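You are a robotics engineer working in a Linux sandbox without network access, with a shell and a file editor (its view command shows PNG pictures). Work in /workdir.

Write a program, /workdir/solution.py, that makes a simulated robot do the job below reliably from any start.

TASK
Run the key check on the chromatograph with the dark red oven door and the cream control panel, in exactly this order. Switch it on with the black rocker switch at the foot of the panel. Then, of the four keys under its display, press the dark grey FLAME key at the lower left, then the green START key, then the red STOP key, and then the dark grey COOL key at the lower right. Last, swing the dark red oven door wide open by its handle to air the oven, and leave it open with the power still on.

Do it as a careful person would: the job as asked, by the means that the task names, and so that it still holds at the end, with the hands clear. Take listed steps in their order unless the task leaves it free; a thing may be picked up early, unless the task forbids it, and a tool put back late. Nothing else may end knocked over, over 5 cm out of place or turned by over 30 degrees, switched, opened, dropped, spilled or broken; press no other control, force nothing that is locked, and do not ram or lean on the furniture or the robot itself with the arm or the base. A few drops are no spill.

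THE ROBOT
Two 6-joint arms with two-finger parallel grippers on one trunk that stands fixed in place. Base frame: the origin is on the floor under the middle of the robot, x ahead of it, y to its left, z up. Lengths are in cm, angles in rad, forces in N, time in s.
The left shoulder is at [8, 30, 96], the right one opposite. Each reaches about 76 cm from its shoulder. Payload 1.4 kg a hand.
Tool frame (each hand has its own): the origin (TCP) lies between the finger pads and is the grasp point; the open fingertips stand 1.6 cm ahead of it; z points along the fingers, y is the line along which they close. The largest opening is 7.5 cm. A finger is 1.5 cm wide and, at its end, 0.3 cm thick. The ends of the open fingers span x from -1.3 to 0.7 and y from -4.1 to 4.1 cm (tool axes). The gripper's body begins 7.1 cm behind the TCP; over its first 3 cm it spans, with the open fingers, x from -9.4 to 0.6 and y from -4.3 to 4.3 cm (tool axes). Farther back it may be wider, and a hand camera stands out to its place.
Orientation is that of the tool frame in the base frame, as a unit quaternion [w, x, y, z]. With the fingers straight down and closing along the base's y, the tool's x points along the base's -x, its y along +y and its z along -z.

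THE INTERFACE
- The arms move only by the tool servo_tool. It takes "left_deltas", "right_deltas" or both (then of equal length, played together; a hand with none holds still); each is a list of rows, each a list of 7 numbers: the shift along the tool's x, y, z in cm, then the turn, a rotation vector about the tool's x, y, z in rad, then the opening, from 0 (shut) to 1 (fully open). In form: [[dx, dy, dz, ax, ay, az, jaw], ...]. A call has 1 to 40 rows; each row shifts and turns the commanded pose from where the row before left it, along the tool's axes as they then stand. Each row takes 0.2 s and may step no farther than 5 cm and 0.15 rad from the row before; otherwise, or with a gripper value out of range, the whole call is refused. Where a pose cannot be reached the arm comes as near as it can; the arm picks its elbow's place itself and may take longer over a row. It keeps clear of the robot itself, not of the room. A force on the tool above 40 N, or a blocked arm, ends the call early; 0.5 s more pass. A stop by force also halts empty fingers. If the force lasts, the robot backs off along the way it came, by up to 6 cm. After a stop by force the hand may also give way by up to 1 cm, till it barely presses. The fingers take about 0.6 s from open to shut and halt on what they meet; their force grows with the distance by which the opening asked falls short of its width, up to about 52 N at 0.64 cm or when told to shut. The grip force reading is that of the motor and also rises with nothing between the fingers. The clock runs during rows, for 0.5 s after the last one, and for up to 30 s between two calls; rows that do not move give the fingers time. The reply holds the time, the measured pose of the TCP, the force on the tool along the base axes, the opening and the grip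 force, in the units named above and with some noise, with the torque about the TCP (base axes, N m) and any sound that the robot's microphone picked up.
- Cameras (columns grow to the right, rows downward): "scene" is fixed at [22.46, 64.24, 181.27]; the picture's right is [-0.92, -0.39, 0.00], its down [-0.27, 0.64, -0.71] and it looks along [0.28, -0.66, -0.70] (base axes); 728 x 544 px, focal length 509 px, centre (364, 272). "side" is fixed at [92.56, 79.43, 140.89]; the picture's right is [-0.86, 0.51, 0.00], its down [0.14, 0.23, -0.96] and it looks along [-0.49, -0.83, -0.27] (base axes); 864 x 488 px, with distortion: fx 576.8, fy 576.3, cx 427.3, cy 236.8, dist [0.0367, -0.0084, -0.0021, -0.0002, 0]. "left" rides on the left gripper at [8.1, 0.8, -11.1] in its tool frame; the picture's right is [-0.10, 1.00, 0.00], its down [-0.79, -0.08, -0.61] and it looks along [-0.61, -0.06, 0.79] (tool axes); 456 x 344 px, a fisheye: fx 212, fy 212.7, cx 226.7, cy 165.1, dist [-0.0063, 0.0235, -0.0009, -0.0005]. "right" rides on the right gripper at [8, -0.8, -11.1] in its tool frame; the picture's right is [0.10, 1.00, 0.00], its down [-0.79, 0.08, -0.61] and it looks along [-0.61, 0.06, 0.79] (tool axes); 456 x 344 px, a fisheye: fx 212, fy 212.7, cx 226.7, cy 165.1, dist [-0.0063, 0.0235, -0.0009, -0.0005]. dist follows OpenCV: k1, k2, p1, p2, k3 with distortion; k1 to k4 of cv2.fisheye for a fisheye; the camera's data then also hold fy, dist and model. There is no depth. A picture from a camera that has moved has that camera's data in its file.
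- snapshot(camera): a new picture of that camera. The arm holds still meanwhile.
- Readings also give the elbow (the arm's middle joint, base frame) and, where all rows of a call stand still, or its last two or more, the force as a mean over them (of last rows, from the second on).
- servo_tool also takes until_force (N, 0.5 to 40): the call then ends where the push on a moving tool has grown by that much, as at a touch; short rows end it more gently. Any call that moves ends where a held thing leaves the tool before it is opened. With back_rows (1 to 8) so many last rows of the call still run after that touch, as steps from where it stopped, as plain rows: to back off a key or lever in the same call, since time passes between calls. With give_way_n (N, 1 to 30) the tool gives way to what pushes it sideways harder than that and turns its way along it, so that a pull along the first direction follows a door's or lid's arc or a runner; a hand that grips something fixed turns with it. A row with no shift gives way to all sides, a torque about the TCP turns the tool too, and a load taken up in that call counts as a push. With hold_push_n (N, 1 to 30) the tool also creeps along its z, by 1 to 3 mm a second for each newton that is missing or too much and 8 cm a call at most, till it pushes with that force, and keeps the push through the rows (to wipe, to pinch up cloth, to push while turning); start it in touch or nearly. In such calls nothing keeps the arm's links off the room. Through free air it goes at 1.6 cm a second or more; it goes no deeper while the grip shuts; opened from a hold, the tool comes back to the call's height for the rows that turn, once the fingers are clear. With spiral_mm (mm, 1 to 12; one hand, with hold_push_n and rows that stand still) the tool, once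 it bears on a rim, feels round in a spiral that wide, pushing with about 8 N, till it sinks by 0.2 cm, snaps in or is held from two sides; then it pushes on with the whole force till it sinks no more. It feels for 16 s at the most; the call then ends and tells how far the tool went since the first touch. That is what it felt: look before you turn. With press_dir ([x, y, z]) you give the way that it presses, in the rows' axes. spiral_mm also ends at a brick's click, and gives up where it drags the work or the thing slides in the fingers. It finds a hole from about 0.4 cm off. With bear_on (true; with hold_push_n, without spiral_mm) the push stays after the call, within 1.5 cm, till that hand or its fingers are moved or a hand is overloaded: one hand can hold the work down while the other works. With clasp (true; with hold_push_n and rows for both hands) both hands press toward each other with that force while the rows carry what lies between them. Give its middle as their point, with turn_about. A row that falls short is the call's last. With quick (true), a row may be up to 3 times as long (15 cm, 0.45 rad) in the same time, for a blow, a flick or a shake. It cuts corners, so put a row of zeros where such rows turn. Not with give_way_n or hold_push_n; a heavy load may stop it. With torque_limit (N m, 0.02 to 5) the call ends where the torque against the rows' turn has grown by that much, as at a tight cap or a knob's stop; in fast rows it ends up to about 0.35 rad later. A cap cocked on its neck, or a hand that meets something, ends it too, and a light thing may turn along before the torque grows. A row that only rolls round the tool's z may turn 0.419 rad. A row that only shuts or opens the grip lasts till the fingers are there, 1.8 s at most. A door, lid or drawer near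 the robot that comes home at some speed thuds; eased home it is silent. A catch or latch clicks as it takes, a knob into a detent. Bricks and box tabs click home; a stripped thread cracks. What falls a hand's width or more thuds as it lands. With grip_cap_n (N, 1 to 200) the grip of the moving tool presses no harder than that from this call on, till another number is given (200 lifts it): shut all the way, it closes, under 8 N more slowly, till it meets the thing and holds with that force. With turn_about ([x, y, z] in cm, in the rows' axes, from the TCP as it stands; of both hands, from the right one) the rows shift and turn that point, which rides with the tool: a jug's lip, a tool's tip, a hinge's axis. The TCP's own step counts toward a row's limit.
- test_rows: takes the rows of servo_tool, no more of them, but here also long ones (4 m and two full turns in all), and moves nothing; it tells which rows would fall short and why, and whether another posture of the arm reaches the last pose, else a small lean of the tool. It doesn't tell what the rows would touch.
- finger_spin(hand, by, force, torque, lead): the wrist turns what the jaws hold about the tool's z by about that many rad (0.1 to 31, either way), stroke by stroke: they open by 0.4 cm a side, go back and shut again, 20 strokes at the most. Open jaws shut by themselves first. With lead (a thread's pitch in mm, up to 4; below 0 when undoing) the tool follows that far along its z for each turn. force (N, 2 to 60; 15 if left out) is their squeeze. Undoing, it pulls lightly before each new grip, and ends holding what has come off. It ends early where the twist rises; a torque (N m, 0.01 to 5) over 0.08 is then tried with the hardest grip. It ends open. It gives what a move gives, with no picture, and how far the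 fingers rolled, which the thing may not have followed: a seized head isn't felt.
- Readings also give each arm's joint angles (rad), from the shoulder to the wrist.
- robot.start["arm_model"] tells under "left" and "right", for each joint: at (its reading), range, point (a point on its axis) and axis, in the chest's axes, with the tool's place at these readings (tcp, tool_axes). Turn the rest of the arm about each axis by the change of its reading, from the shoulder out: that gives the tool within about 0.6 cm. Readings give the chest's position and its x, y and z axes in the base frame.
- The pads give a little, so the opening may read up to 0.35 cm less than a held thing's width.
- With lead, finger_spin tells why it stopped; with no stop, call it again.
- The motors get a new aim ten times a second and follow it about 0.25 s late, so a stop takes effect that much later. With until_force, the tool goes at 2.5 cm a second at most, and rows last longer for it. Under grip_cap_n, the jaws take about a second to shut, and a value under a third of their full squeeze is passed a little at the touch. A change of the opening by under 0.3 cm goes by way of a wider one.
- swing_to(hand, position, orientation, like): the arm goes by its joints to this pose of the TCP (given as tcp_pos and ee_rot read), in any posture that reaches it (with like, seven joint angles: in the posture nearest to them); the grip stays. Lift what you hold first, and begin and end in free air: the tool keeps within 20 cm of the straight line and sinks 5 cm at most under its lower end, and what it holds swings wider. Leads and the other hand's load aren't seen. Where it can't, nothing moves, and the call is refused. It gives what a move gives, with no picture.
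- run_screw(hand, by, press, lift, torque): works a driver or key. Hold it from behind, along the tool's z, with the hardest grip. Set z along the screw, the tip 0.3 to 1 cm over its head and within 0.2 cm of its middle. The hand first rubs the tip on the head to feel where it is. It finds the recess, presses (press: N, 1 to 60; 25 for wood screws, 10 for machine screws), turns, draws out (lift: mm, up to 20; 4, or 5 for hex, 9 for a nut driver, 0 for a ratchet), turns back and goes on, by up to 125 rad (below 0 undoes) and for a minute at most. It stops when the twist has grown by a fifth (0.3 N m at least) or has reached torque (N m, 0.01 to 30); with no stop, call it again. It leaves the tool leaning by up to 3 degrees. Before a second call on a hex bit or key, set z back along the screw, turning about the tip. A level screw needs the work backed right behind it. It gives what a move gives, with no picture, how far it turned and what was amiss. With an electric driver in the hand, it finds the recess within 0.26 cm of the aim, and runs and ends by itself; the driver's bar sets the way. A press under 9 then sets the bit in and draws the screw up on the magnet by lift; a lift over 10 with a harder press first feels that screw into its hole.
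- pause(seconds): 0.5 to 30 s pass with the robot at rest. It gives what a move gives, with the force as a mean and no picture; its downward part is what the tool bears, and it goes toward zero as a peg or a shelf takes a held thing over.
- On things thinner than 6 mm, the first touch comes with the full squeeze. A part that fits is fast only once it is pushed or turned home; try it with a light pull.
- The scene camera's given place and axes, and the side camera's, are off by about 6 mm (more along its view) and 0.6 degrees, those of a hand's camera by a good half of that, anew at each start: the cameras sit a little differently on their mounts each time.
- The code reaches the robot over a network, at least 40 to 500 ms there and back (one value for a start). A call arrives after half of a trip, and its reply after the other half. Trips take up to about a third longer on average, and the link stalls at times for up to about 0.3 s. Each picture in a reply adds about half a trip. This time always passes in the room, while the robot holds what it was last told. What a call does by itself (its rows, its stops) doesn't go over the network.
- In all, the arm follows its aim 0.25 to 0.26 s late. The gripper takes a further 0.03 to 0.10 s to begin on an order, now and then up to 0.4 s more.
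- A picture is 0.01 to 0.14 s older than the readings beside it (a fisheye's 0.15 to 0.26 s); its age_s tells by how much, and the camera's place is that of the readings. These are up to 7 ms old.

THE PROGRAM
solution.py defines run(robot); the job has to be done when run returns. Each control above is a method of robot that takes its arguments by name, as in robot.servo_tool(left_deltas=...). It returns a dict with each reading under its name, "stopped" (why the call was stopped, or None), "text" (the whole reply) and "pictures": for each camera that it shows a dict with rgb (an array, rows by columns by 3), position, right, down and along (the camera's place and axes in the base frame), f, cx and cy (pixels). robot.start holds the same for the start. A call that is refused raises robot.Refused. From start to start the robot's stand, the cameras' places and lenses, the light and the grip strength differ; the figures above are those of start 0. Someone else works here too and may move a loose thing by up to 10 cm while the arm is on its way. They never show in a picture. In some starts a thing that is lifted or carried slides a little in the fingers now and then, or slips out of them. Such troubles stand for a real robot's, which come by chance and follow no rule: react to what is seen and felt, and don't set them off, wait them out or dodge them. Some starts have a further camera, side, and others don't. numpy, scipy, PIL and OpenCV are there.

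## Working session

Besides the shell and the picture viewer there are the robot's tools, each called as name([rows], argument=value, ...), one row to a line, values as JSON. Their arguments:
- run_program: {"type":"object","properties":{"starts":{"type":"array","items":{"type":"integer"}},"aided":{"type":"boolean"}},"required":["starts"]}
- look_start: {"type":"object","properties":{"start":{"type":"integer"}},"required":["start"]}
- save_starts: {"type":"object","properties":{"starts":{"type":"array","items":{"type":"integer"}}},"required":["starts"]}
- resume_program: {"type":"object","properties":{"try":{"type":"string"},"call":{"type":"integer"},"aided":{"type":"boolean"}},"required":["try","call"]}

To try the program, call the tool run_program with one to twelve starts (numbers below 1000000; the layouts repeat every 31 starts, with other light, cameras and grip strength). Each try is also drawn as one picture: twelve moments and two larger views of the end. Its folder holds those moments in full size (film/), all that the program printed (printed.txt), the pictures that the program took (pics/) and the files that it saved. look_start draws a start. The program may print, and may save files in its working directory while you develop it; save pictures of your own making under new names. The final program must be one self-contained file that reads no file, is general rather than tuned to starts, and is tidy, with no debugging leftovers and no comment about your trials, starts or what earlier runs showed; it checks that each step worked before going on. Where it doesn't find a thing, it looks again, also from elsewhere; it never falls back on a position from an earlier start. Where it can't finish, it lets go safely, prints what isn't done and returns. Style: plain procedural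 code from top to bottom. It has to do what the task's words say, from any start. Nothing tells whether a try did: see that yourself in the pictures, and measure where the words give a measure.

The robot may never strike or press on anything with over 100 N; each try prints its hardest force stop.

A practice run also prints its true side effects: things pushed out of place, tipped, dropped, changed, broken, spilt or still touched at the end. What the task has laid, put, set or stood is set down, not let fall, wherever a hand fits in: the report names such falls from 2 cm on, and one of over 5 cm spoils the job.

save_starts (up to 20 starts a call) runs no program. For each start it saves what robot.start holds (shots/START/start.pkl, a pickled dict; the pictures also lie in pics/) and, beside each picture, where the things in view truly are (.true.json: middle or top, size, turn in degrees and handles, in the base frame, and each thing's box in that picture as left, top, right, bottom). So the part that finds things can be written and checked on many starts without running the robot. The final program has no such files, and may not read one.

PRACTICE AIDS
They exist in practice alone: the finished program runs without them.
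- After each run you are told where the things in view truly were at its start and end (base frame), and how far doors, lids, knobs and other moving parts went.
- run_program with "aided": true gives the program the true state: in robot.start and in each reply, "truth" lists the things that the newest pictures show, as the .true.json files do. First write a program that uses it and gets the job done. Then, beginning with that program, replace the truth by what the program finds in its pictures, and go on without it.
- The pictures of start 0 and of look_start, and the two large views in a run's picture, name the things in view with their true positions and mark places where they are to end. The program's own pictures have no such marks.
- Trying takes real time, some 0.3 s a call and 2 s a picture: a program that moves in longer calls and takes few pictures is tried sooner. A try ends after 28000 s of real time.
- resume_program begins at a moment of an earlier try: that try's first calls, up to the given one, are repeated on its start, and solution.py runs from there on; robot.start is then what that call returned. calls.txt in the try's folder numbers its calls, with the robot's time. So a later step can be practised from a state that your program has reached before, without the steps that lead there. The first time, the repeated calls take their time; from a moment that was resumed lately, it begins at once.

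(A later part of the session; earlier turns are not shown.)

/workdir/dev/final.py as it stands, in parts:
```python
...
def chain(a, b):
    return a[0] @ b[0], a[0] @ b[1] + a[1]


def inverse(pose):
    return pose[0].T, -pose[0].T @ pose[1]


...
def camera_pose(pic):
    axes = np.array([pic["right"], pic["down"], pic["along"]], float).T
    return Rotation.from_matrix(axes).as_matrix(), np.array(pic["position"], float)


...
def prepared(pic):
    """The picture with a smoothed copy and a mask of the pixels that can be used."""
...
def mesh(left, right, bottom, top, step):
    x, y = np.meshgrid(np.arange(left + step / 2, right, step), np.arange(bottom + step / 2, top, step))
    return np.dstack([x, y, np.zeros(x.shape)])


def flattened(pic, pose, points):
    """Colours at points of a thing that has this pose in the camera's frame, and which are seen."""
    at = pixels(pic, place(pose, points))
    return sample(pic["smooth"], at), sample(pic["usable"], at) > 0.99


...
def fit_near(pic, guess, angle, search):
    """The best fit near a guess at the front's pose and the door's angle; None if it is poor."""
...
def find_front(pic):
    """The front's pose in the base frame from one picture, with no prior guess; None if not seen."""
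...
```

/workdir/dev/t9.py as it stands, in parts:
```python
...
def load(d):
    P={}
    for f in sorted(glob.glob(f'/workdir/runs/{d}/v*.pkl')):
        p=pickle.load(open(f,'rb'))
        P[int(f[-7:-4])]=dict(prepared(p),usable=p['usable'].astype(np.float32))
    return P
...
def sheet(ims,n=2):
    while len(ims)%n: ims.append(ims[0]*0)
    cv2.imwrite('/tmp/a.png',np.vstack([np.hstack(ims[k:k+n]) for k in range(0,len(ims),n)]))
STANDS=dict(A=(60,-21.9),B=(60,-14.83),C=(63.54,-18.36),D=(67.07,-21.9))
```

run_program(starts=[1000,2001,3002,4011,5014,6015])

```text
start 1000: the program ran to its end; ended at 267 s after 148 calls; force stops 0; side effects: none; picture: runs/026_start1000/film.png
truly, at the start (base frame, cm): flame chromatograph power switch middle [66.8, -21.6, 94.2], turned to -0.0 degrees (shut 0.0, open 20.0); flame chromatograph flame key middle [68.4, -20.2, 118.7], slid to -0.0 (shut 0.0, open 0.2); flame chromatograph start key middle [68.4, -20.2, 121.7], slid to -0.0 (shut 0.0, open 0.2); flame chromatograph stop key middle [65.3, -23.3, 121.7], slid to -0.0 (shut 0.0, open 0.2); flame chromatograph cool key middle [65.3, -23.3, 118.7], slid to -0.0 (shut 0.0, open 0.2); flame chromatograph oven door middle [87.6, -3.8, 110.6], turned to 0.0 degrees (shut 0.0, open 105.0); autosampler vial middle [66.8, -44.5, 89.7], turned -135.0 degrees; vial rack middle [70.0, -43.1, 88.5], turned -138.0 degrees; autosampler vial middle [69.8, -47.8, 89.7], turned -135.0 degrees; autosampler vial middle [71.4, -46.3, 89.7], turned -135.0 degrees; bench paper middle [71.9, -47.6, 87.5], its own corners [[69.7, -36.1, 87.5], [60.8, -44.2, 87.6], [74.1, -59.0, 87.5], [83.1, -51.0, 87.5]], 100% lying open; spares upper drawer middle [79.8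, -31.9, 73.4], slid to 0.0 (shut 0.0, open 36.0)
truly, at the end (base frame, cm): flame chromatograph power switch middle [66.8, -21.6, 94.4], turned to 20.0 degrees (shut 0.0, open 20.0); flame chromatograph flame key middle [68.4, -20.2, 118.7], slid to -0.0 (shut 0.0, open 0.2); flame chromatograph start key middle [68.4, -20.2, 121.7], slid to -0.0 (shut 0.0, open 0.2); flame chromatograph stop key middle [65.3, -23.3, 121.7], slid to -0.0 (shut 0.0, open 0.2); flame chromatograph cool key middle [65.3, -23.3, 118.7], slid to -0.0 (shut 0.0, open 0.2); flame chromatograph oven door middle [85.5, 25.2, 110.6], turned to 90.4 degrees (shut 0.0, open 105.0); autosampler vial middle [67.0, -41.4, 89.7], turned -135.0 degrees; autosampler vial middle [70.2, -38.5, 89.7], turned -135.0 degrees; autosampler vial middle [66.8, -44.5, 89.7], turned -135.0 degrees; vial rack middle [70.0, -43.1, 88.5], turned -138.0 degrees; autosampler vial middle [71.6, -43.2, 89.7], turned -135.0 degrees; autosampler vial middle [71.4, -46.3, 89.7], turned -135.0 degrees; autosampler vial middle [74.7, -43.4, 89.7], turned -135.0 degrees; autosampler vial middle [69.8, -47.8, 89.7], turned -135.0 degrees; bench paper middle [71.9, -47.6, 87.5], its own corners [[69.7, -36.1, 87.5], [60.8, -44.2, 87.6], [74.1, -59.0, 87.5], [83.1, -51.0, 87.5]], 100% lying open
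truly, parts that move: flame chromatograph power switch turns from 0 (shut) to 20 (open) degrees: -0 at the start, -0 to 20 on the way, 20 at the end; flame chromatograph flame key slides from 0 (shut) to 2 (open) mm: -0 at the start, -0 to 2 on the way, -0 at the end; flame chromatograph start key slides from 0 (shut) to 2 (open) mm: -0 at the start, -0 to 2 on the way, -0 at the end; flame chromatograph stop key slides from 0 (shut) to 2 (open) mm: -0 at the start, -0 to 2 on the way, -0 at the end; flame chromatograph cool key slides from 0 (shut) to 2 (open) mm: -0 at the start, -0 to 2 on the way, -0 at the end; flame chromatograph oven door turns from 0 (shut) to 105 (open) degrees: 0 at the start, 0 to 90.4 on the way, 90.4 at the end; spares upper drawer slides from 0 (shut) to 360 (open) mm: 0 at the start, 0 to 0 on the way, 0 at the end; spares lower drawer slides from 0 (shut) to 360 (open) mm: 0 at the start, 0 to 0 on the way, 0 at the end
Key check done: the power is on and the oven door stands open at about 89 degrees.

start 2001: the program ran to its end; ended at 208 s after 119 calls; force stops 0; side effects: none; picture: runs/026_start2001/film.png
truly, at the start (base frame, cm): flame chromatograph power switch middle [59.7, -14.6, 94.2], turned to -0.0 degrees (shut 0.0, open 20.0); flame chromatograph flame key middle [61.4, -13.1, 118.7], slid to -0.0 (shut 0.0, open 0.2); flame chromatograph start key middle [61.4, -13.1, 121.7], slid to -0.0 (shut 0.0, open 0.2); flame chromatograph stop key middle [58.2, -16.2, 121.7], slid to -0.0 (shut 0.0, open 0.2); flame chromatograph cool key middle [58.2, -16.2, 118.7], slid to -0.0 (shut 0.0, open 0.2); flame chromatograph oven door middle [80.6, 3.3, 110.6], turned to 0.0 degrees (shut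 0.0, open 105.0); vial rack middle [62.9, -36.1, 88.5], turned -138.0 degrees; autosampler vial middle [64.3, -39.2, 89.7], turned -135.0 degrees; bench paper middle [64.8, -40.5, 87.5], its own corners [[62.6, -29.1, 87.5], [53.7, -37.1, 87.6], [67.1, -52.0, 87.5], [76.0, -43.9, 87.5]], 100% lying open; mouse mat middle [35.1, -72.6, 87.6], turned -135.0 degrees
truly, at the end (base frame, cm): flame chromatograph power switch middle [59.7, -14.6, 94.4], turned to 20.0 degrees (shut 0.0, open 20.0); flame chromatograph flame key middle [61.4, -13.1, 118.7], slid to -0.0 (shut 0.0, open 0.2); flame chromatograph start key middle [61.4, -13.1, 121.7], slid to -0.0 (shut 0.0, open 0.2); flame chromatograph stop key middle [58.2, -16.2, 121.7], slid to -0.0 (shut 0.0, open 0.2); flame chromatograph cool key middle [58.2, -16.2, 118.7], slid to -0.0 (shut 0.0, open 0.2); flame chromatograph oven door middle [79.0, 32.9, 110.6], turned to 92.8 degrees (shut 0.0, open 105.0); autosampler vial middle [63.2, -31.4, 89.7], turned -135.0 degrees; autosampler vial middle [59.9, -34.3, 89.7], turned -135.0 degrees; autosampler vial middle [59.7, -37.5, 89.7], turned -135.0 degrees; vial rack middle [62.9, -36.1, 88.5], turned -138.0 degrees; autosampler vial middle [64.5, -36.1, 89.7], turned -135.0 degrees; autosampler vial middle [67.6, -36.3, 89.7], turned -135.0 degrees; autosampler vial middle [64.3, -39.2, 89.7], turned -135.0 degrees; autosampler vial middle [62.7, -40.7, 89.7], turned -135.0 degrees; bench paper middle [64.8, -40.5, 87.5], its own corners [[62.6, -29.1, 87.5], [53.7, -37.1, 87.6], [67.1, -52.0, 87.5], [76.0, -43.9, 87.5]], 100% lying open
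truly, parts that move: flame chromatograph power switch turns from 0 (shut) to 20 (open) degrees: -0 at the start, -0 to 20 on the way, 20 at the end; flame chromatograph flame key slides from 0 (shut) to 2 (open) mm: -0 at the start, -0 to 2 on the way, -0 at the end; flame chromatograph start key slides from 0 (shut) to 2 (open) mm: -0 at the start, -0 to 2 on the way, -0 at the end; flame chromatograph stop key slides from 0 (shut) to 2 (open) mm: -0 at the start, -0 to 2 on the way, -0 at the end; flame chromatograph cool key slides from 0 (shut) to 2 (open) mm: -0 at the start, -0 to 2 on the way, -0 at the end; flame chromatograph oven door turns from 0 (shut) to 105 (open) degrees: 0 at the start, 0 to 92.8 on the way, 92.8 at the end; spares upper drawer slides from 0 (shut) to 360 (open) mm: 0 at the start, 0 to 0 on the way, 0 at the end; spares lower drawer slides from 0 (shut) to 360 (open) mm: 0 at the start, 0 to 0 on the way, 0 at the end
Key check done: the power is on and the oven door stands open at about 92 degrees.

start 3002: the program ran to its end; ended at 258 s after 128 calls; force stops 0; side effects: none; picture: runs/026_start3002/film.png
truly, at the start (base frame, cm): flame chromatograph power switch middle [63.2, -18.1, 94.2], turned to -0.0 degrees (shut 0.0, open 20.0); flame chromatograph flame key middle [64.9, -16.7, 118.7], slid to -0.0 (shut 0.0, open 0.2); flame chromatograph start key middle [64.9, -16.7, 121.7], slid to -0.0 (shut 0.0, open 0.2); flame chromatograph stop key middle [61.8, -19.8, 121.7], slid to -0.0 (shut 0.0, open 0.2); flame chromatograph cool key middle [61.8, -19.8, 118.7], slid to -0.0 (shut 0.0, open 0.2); flame chromatograph oven door middle [84.1, -0.3, 110.6], turned to 0.0 degrees (shut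 0.0, open 105.0); autosampler vial middle [63.4, -37.9, 89.7], turned -135.0 degrees; autosampler vial middle [63.3, -41.0, 89.7], turned -135.0 degrees; vial rack middle [66.5, -39.6, 88.5], turned -138.0 degrees; autosampler vial middle [66.2, -44.3, 89.7], turned -135.0 degrees; autosampler vial middle [67.9, -42.8, 89.7], turned -135.0 degrees; bench paper middle [68.4, -44.1, 87.5], its own corners [[66.1, -32.6, 87.5], [57.2, -40.6, 87.6], [70.6, -55.5, 87.5], [79.5, -47.5, 87.5]], 100% lying open; autosampler vial middle [71.1, -39.8, 89.7], turned -135.0 degrees; spares upper drawer middle [76.3, -28.4, 73.4], slid to 0.0 (shut 0.0, open 36.0)
truly, at the end (base frame, cm): flame chromatograph power switch middle [63.2, -18.1, 94.4], turned to 20.0 degrees (shut 0.0, open 20.0); flame chromatograph flame key middle [64.9, -16.7, 118.7], slid to -0.0 (shut 0.0, open 0.2); flame chromatograph start key middle [64.9, -16.7, 121.7], slid to -0.0 (shut 0.0, open 0.2); flame chromatograph stop key middle [61.8, -19.8, 121.7], slid to -0.0 (shut 0.0, open 0.2); flame chromatograph cool key middle [61.8, -19.8, 118.7], slid to -0.0 (shut 0.0, open 0.2); flame chromatograph oven door middle [82.7, 29.5, 110.6], turned to 93.5 degrees (shut 0.0, open 105.0); autosampler vial middle [66.7, -34.9, 89.7], turned -135.0 degrees; autosampler vial middle [63.4, -37.9, 89.7], turned -135.0 degrees; autosampler vial middle [63.3, -41.0, 89.7], turned -135.0 degrees; vial rack middle [66.5, -39.6, 88.5], turned -138.0 degrees; autosampler vial middle [68.0, -39.7, 89.7], turned -135.0 degrees; autosampler vial middle [71.1, -39.8, 89.7], turned -135.0 degrees; autosampler vial middle [67.9, -42.8, 89.7], turned -135.0 degrees; autosampler vial middle [66.2, -44.3, 89.7], turned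 -135.0 degrees; bench paper middle [68.4, -44.1, 87.5], its own corners [[66.1, -32.6, 87.5], [57.2, -40.6, 87.6], [70.6, -55.5, 87.5], [79.5, -47.5, 87.5]], 100% lying open
truly, parts that move: flame chromatograph power switch turns from 0 (shut) to 20 (open) degrees: -0 at the start, -0 to 20 on the way, 20 at the end; flame chromatograph flame key slides from 0 (shut) to 2 (open) mm: -0 at the start, -0 to 2 on the way, -0 at the end; flame chromatograph start key slides from 0 (shut) to 2 (open) mm: -0 at the start, -0 to 2 on the way, -0 at the end; flame chromatograph stop key slides from 0 (shut) to 2 (open) mm: -0 at the start, -0 to 2 on the way, -0 at the end; flame chromatograph cool key slides from 0 (shut) to 2 (open) mm: -0 at the start, -0 to 2 on the way, -0 at the end; flame chromatograph oven door turns from 0 (shut) to 105 (open) degrees: 0 at the start, 0 to 93.5 on the way, 93.5 at the end; spares upper drawer slides from 0 (shut) to 360 (open) mm: 0 at the start, 0 to 0 on the way, 0 at the end; spares lower drawer slides from 0 (shut) to 360 (open) mm: 0 at the start, 0 to 0 on the way, 0 at the end
Key check done: the power is on and the oven door stands open at about 93 degrees.

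start 4011: the program ran to its end; ended at 245 s after 130 calls; force stops 0; side effects: none; picture: runs/026_start4011/film.png
truly, at the start (base frame, cm): flame chromatograph power switch middle [59.7, -21.6, 94.2], turned to -0.0 degrees (shut 0.0, open 20.0); flame chromatograph flame key middle [61.4, -20.2, 118.7], slid to -0.0 (shut 0.0, open 0.2); flame chromatograph start key middle [61.4, -20.2, 121.7], slid to -0.0 (shut 0.0, open 0.2); flame chromatograph stop key middle [58.2, -23.3, 121.7], slid to -0.0 (shut 0.0, open 0.2); flame chromatograph cool key middle [58.2, -23.3, 118.7], slid to -0.0 (shut 0.0, open 0.2); flame chromatograph oven door middle [80.6, -3.8, 110.6], turned to 0.0 degrees (shut 0.0, open 105.0); autosampler vial middle [59.9, -41.4, 89.7], turned -135.0 degrees; autosampler vial middle [59.7, -44.5, 89.7], turned -135.0 degrees; autosampler vial middle [63.2, -38.5, 89.7], turned -135.0 degrees; vial rack middle [62.9, -43.1, 88.5], turned -138.0 degrees; autosampler vial middle [64.5, -43.2, 89.7], turned -135.0 degrees; autosampler vial middle [62.7, -47.8, 89.7], turned -135.0 degrees; autosampler vial middle [64.3, -46.3, 89.7], turned -135.0 degrees; bench paper middle [64.8, -47.6, 87.5], its own corners [[62.6, -36.1, 87.5], [53.7, -44.2, 87.6], [67.1, -59.0, 87.5], [76.0, -51.0, 87.5]], 100% lying open; autosampler vial middle [67.6, -43.4, 89.7], turned -135.0 degrees; spares upper drawer middle [72.8, -31.9, 73.4], slid to 0.0 (shut 0.0, open 36.0)
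truly, at the end (base frame, cm): flame chromatograph power switch middle [59.7, -21.6, 94.4], turned to 20.0 degrees (shut 0.0, open 20.0); flame chromatograph flame key middle [61.4, -20.2, 118.7], slid to -0.0 (shut 0.0, open 0.2); flame chromatograph start key middle [61.4, -20.2, 121.7], slid to -0.0 (shut 0.0, open 0.2); flame chromatograph stop key middle [58.2, -23.3, 121.7], slid to -0.0 (shut 0.0, open 0.2); flame chromatograph cool key middle [58.2, -23.3, 118.7], slid to -0.0 (shut 0.0, open 0.2); flame chromatograph oven door middle [80.3, 27.1, 110.6], turned to 97.9 degrees (shut 0.0, open 105.0); autosampler vial middle [63.2, -38.5, 89.7], turned -135.0 degrees; autosampler vial middle [59.9, -41.4, 89.7], turned -135.0 degrees; autosampler vial middle [59.7, -44.5, 89.7], turned -135.0 degrees; vial rack middle [62.9, -43.1, 88.5], turned -138.0 degrees; autosampler vial middle [64.5, -43.2, 89.7], turned -135.0 degrees; autosampler vial middle [67.6, -43.4, 89.7], turned -135.0 degrees; autosampler vial middle [64.3, -46.3, 89.7], turned -135.0 degrees; autosampler vial middle [62.7, -47.8, 89.7], turned -135.0 degrees; bench paper middle [64.8, -47.6, 87.5], its own corners [[62.6, -36.1, 87.5], [53.7, -44.2, 87.6], [67.1, -59.0, 87.5], [76.0, -51.0, 87.5]], 100% lying open
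truly, parts that move: flame chromatograph power switch turns from 0 (shut) to 20 (open) degrees: -0 at the start, -0 to 20 on the way, 20 at the end; flame chromatograph flame key slides from 0 (shut) to 2 (open) mm: -0 at the start, -0 to 2 on the way, -0 at the end; flame chromatograph start key slides from 0 (shut) to 2 (open) mm: -0 at the start, -0 to 2 on the way, -0 at the end; flame chromatograph stop key slides from 0 (shut) to 2 (open) mm: -0 at the start, -0 to 2 on the way, -0 at the end; flame chromatograph cool key slides from 0 (shut) to 2 (open) mm: -0 at the start, -0 to 2 on the way, -0 at the end; flame chromatograph oven door turns from 0 (shut) to 105 (open) degrees: 0 at the start, 0 to 97.9 on the way, 97.9 at the end; spares upper drawer slides from 0 (shut) to 360 (open) mm: 0 at the start, 0 to 0 on the way, 0 at the end; spares lower drawer slides from 0 (shut) to 360 (open) mm: 0 at the start, 0 to 0 on the way, 0 at the end
Key check done: the power is on and the oven door stands open at about 97 degrees.

start 5014: the program ran to its end; ended at 255 s after 141 calls; force stops 0; side effects: none; picture: runs/026_start5014/film.png
truly, at the start (base frame, cm): flame chromatograph power switch middle [66.8, -21.6, 94.2], turned to -0.0 degrees (shut 0.0, open 20.0); flame chromatograph flame key middle [68.4, -20.2, 118.7], slid to -0.0 (shut 0.0, open 0.2); flame chromatograph start key middle [68.4, -20.2, 121.7], slid to -0.0 (shut 0.0, open 0.2); flame chromatograph stop key middle [65.3, -23.3, 121.7], slid to -0.0 (shut 0.0, open 0.2); flame chromatograph cool key middle [65.3, -23.3, 118.7], slid to -0.0 (shut 0.0, open 0.2); flame chromatograph oven door middle [87.6, -3.8, 110.6], turned to 0.0 degrees (shut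 0.0, open 105.0); autosampler vial middle [67.0, -41.4, 89.7], turned -135.0 degrees; autosampler vial middle [66.8, -44.5, 89.7], turned -135.0 degrees; vial rack middle [70.0, -43.1, 88.5], turned -138.0 degrees; autosampler vial middle [71.6, -43.2, 89.7], turned -135.0 degrees; autosampler vial middle [69.8, -47.8, 89.7], turned -135.0 degrees; autosampler vial middle [71.4, -46.3, 89.7], turned -135.0 degrees; bench paper middle [71.9, -47.6, 87.5], its own corners [[69.7, -36.1, 87.5], [60.8, -44.2, 87.6], [74.1, -59.0, 87.5], [83.1, -51.0, 87.5]], 100% lying open; autosampler vial middle [74.7, -43.4, 89.7], turned -135.0 degrees; spares upper drawer middle [79.8, -31.9, 73.4], slid to 0.0 (shut 0.0, open 36.0)
truly, at the end (base frame, cm): flame chromatograph power switch middle [66.8, -21.6, 94.4], turned to 20.0 degrees (shut 0.0, open 20.0); flame chromatograph flame key middle [68.4, -20.2, 118.7], slid to -0.0 (shut 0.0, open 0.2); flame chromatograph start key middle [68.4, -20.2, 121.7], slid to -0.0 (shut 0.0, open 0.2); flame chromatograph stop key middle [65.3, -23.3, 121.7], slid to -0.0 (shut 0.0, open 0.2); flame chromatograph cool key middle [65.3, -23.3, 118.7], slid to -0.0 (shut 0.0, open 0.2); flame chromatograph oven door middle [86.0, 25.7, 110.6], turned to 92.4 degrees (shut 0.0, open 105.0); autosampler vial middle [70.2, -38.5, 89.7], turned -135.0 degrees; autosampler vial middle [67.0, -41.4, 89.7], turned -135.0 degrees; autosampler vial middle [66.8, -44.5, 89.7], turned -135.0 degrees; vial rack middle [70.0, -43.1, 88.5], turned -138.0 degrees; autosampler vial middle [71.6, -43.2, 89.7], turned -135.0 degrees; autosampler vial middle [74.7, -43.4, 89.7], turned -135.0 degrees; autosampler vial middle [71.4, -46.3, 89.7], turned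 -135.0 degrees; autosampler vial middle [69.8, -47.8, 89.7], turned -135.0 degrees; bench paper middle [71.9, -47.6, 87.5], its own corners [[69.7, -36.1, 87.5], [60.8, -44.2, 87.6], [74.1, -59.0, 87.5], [83.1, -51.0, 87.5]], 100% lying open
truly, parts that move: flame chromatograph power switch turns from 0 (shut) to 20 (open) degrees: -0 at the start, -0 to 20 on the way, 20 at the end; flame chromatograph flame key slides from 0 (shut) to 2 (open) mm: -0 at the start, -0 to 2 on the way, -0 at the end; flame chromatograph start key slides from 0 (shut) to 2 (open) mm: -0 at the start, -0 to 2 on the way, -0 at the end; flame chromatograph stop key slides from 0 (shut) to 2 (open) mm: -0 at the start, -0 to 2 on the way, -0 at the end; flame chromatograph cool key slides from 0 (shut) to 2 (open) mm: -0 at the start, -0 to 2 on the way, -0 at the end; flame chromatograph oven door turns from 0 (shut) to 105 (open) degrees: 0 at the start, 0 to 92.4 on the way, 92.4 at the end; spares upper drawer slides from 0 (shut) to 360 (open) mm: 0 at the start, 0 to 0 on the way, 0 at the end; spares lower drawer slides from 0 (shut) to 360 (open) mm: 0 at the start, 0 to 0 on the way, 0 at the end
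Key check done: the power is on and the oven door stands open at about 91 degrees.

start 6015: the program ran to its end; ended at 217 s after 122 calls; force stops 0; side effects: none; picture: runs/026_start6015/film.png
truly, at the start (base frame, cm): flame chromatograph power switch middle [59.7, -14.6, 94.2], turned to -0.0 degrees (shut 0.0, open 20.0); flame chromatograph flame key middle [61.4, -13.1, 118.7], slid to -0.0 (shut 0.0, open 0.2); flame chromatograph start key middle [61.4, -13.1, 121.7], slid to -0.0 (shut 0.0, open 0.2); flame chromatograph stop key middle [58.2, -16.2, 121.7], slid to -0.0 (shut 0.0, open 0.2); flame chromatograph cool key middle [58.2, -16.2, 118.7], slid to -0.0 (shut 0.0, open 0.2); flame chromatograph oven door middle [80.6, 3.3, 110.6], turned to 0.0 degrees (shut 0.0, open 105.0); autosampler vial middle [59.9, -34.3, 89.7], turned -135.0 degrees; autosampler vial middle [59.7, -37.5, 89.7], turned -135.0 degrees; vial rack middle [62.9, -36.1, 88.5], turned -138.0 degrees; autosampler vial middle [62.7, -40.7, 89.7], turned -135.0 degrees; autosampler vial middle [64.3, -39.2, 89.7], turned -135.0 degrees; bench paper middle [64.8, -40.5, 87.5], its own corners [[62.6, -29.1, 87.5], [53.7, -37.1, 87.6], [67.1, -52.0, 87.5], [76.0, -43.9, 87.5]], 100% lying open; mouse mat middle [35.1, -72.6, 87.6], turned -135.0 degrees
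truly, at the end (base frame, cm): flame chromatograph power switch middle [59.7, -14.6, 94.4], turned to 20.0 degrees (shut 0.0, open 20.0); flame chromatograph flame key middle [61.4, -13.1, 118.7], slid to -0.0 (shut 0.0, open 0.2); flame chromatograph start key middle [61.4, -13.1, 121.7], slid to -0.0 (shut 0.0, open 0.2); flame chromatograph stop key middle [58.2, -16.2, 121.7], slid to -0.0 (shut 0.0, open 0.2); flame chromatograph cool key middle [58.2, -16.2, 118.7], slid to -0.0 (shut 0.0, open 0.2); flame chromatograph oven door middle [79.8, 33.7, 110.6], turned to 95.8 degrees (shut 0.0, open 105.0); autosampler vial middle [63.2, -31.4, 89.7], turned -135.0 degrees; autosampler vial middle [59.9, -34.3, 89.7], turned -135.0 degrees; autosampler vial middle [59.7, -37.5, 89.7], turned -135.0 degrees; vial rack middle [62.9, -36.1, 88.5], turned -138.0 degrees; autosampler vial middle [64.5, -36.1, 89.7], turned -135.0 degrees; autosampler vial middle [67.6, -36.3, 89.7], turned -135.0 degrees; autosampler vial middle [64.3, -39.2, 89.7], turned -135.0 degrees; autosampler vial middle [62.7, -40.7, 89.7], turned -135.0 degrees; bench paper middle [64.8, -40.5, 87.5], its own corners [[62.6, -29.1, 87.5], [53.7, -37.1, 87.6], [67.1, -52.0, 87.5], [76.0, -43.9, 87.5]], 100% lying open
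truly, parts that move: flame chromatograph power switch turns from 0 (shut) to 20 (open) degrees: -0 at the start, -0 to 20 on the way, 20 at the end; flame chromatograph flame key slides from 0 (shut) to 2 (open) mm: -0 at the start, -0 to 2 on the way, -0 at the end; flame chromatograph start key slides from 0 (shut) to 2 (open) mm: -0 at the start, -0 to 2 on the way, -0 at the end; flame chromatograph stop key slides from 0 (shut) to 2 (open) mm: -0 at the start, -0 to 2 on the way, -0 at the end; flame chromatograph cool key slides from 0 (shut) to 2 (open) mm: -0 at the start, -0 to 2 on the way, -0 at the end; flame chromatograph oven door turns from 0 (shut) to 105 (open) degrees: 0 at the start, 0 to 95.8 on the way, 95.8 at the end; spares upper drawer slides from 0 (shut) to 360 (open) mm: 0 at the start, 0 to 0 on the way, 0 at the end; spares lower drawer slides from 0 (shut) to 360 (open) mm: 0 at the start, 0 to 0 on the way, 0 at the end
Key check done: the power is on and the oven door stands open at about 94 degrees.
```

```bash
cd /workdir; ls runs/026_start1000 runs/026_start1000/pics | head -100 | tr '\n' ' '; echo; cat runs/026_start1000/pics/$(ls runs/026_start1000/pics | grep json | sed -n 10p); echo; head -30 runs/026_start1000/calls.txt
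```

```text
runs/026_start1000: calls.txt film film.png pics printed.txt solution.py  runs/026_start1000/pics: 000_left.json 000_left.png 000_right.json 000_right.png 000_scene.json 000_scene.png 000_side.json 000_side.png 001_scene.json 001_scene.png 005_right.json 005_right.png 009_right.json 009_right.png 013_right.json 013_right.png 016_right.json 016_right.png 020_right.json 020_right.png 024_right.json 024_right.png 031_right.json 031_right.png 034_right.json 034_right.png 038_right.json 038_right.png 042_right.json 042_right.png 045_right.json 045_right.png 049_right.json 049_right.png 055_right.json 055_right.png 059_right.json 059_right.png 063_right.json 063_right.png 066_right.json 066_right.png 070_right.json 070_right.png 076_right.json 076_right.png 081_right.json 081_right.png 085_right.json 085_right.png 089_right.json 089_right.png 092_right.json 092_right.png 096_right.json 096_right.png 102_right.json 102_right.png 106_right.json 106_right.png 109_right.json 109_right.png 113_right.json 113_right.png 116_right.json 116_right.png 120_right.json 120_right.png 126_right.json 126_right.png 129_right.json 129_right.png 133_right.json 133_right.png 136_right.json 136_right.png 145_scene.json 145_scene.png 149_left.json 149_left.png 153_left.json 153_left.png 156_left.json 156_left.png 159_left.json 159_left.png 175_scene.json 175_scene.png 178_right.json 178_right.png 
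{"position": [53.41, -14.85, 89.35], "right": [0.3753, 0.9148, -0.1491], "down": [-0.2346, 0.2494, 0.9395], "along": [0.8968, -0.3176, 0.3083], "f": 212.0, "cx": 226.7, "cy": 165.1, "fy": 212.7, "dist": [-0.0063, 0.0235, -0.0009, -0.0005], "model": "fisheye", "age_s": 0.213}
1 0.9 s snapshot
2 7.6 s servo_tool
3 8.8 s pause
4 9.0 s snapshot
5 12.9 s servo_tool
6 14.1 s pause
7 14.2 s snapshot
8 17.2 s servo_tool
9 18.4 s pause
10 18.5 s snapshot
11 21.8 s servo_tool
12 22.9 s pause
13 23.1 s snapshot
14 26.3 s servo_tool
15 27.4 s pause
16 27.6 s snapshot
17 30.8 s servo_tool
18 32.0 s pause
19 32.3 s snapshot
20 36.5 s servo_tool
21 37.7 s servo_tool
22 41.6 s servo_tool
23 42.8 s pause
24 43.0 s snapshot
25 45.4 s servo_tool
26 46.5 s pause
27 46.7 s snapshot
28 49.7 s servo_tool
29 50.9 s pause
30 51.0 s snapshot
```

```bash
cd /workdir/dev; cat > t26.py <<'E'
# display after each press, from the pictures of a run of the plain program
from t9 import *
import json,os
rows=[]
for d in sorted(sum([glob.glob('/workdir/runs/'+a+'_*') for a in sys.argv[1:]],[])):
    calls=[l.split()[-1] for l in open(d+'/calls.txt')]
    files=[f for f in sorted(glob.glob(d+'/pics/*.json')) if not os.path.basename(f).startswith('000')]
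    snaps=[i for i,c in enumerate(calls) if c=='snapshot'];assert len(snaps)==len(files)
    def pic(f):
        p=json.load(open(f));p['rgb']=cv2.imread(f[:-4]+'png')[...,::-1].copy();return prepared(p)
    front=find_front(pic(files[0]));tiles=[]
    for k,(i,f) in enumerate(zip(snaps,files)):
        if 'right' not in f or k<2: continue
        if calls[snaps[k-1]:i].count('servo_tool')>=3 or k==len(files)-1:
            p=pic(f);ang=90 if k==len(files)-1 else 0
            fit=fit_near(p,chain(inverse(camera_pose(p)),front),ang,True)
            c=flattened(p|dict(smooth=p['rgb'].astype(np.float32)),fit['pose'],mesh(-5.8,5.8,4.5,9.5,0.06))[0][::-1] if fit else np.zeros((83,193,3))
            tiles.append(np.clip(c[...,::-1]*1.3,0,255).astype(np.uint8))
    lab=np.zeros((83,90,3),np.uint8);cv2.putText(lab,d.split('start')[1],(2,48),0,0.6,(255,255,255),1)
    print(d[-10:],len(tiles))
    tiles=(tiles+[tiles[0]*0]*7)[:6];rows.append(np.hstack([lab]+tiles))
cv2.imwrite('/tmp/a.png',np.vstack(rows))
E
python3 t26.py 026
```

```text
_start1000 6
_start2001 6
_start3002 6
_start4011 6
_start5014 6
_start6015 6
```

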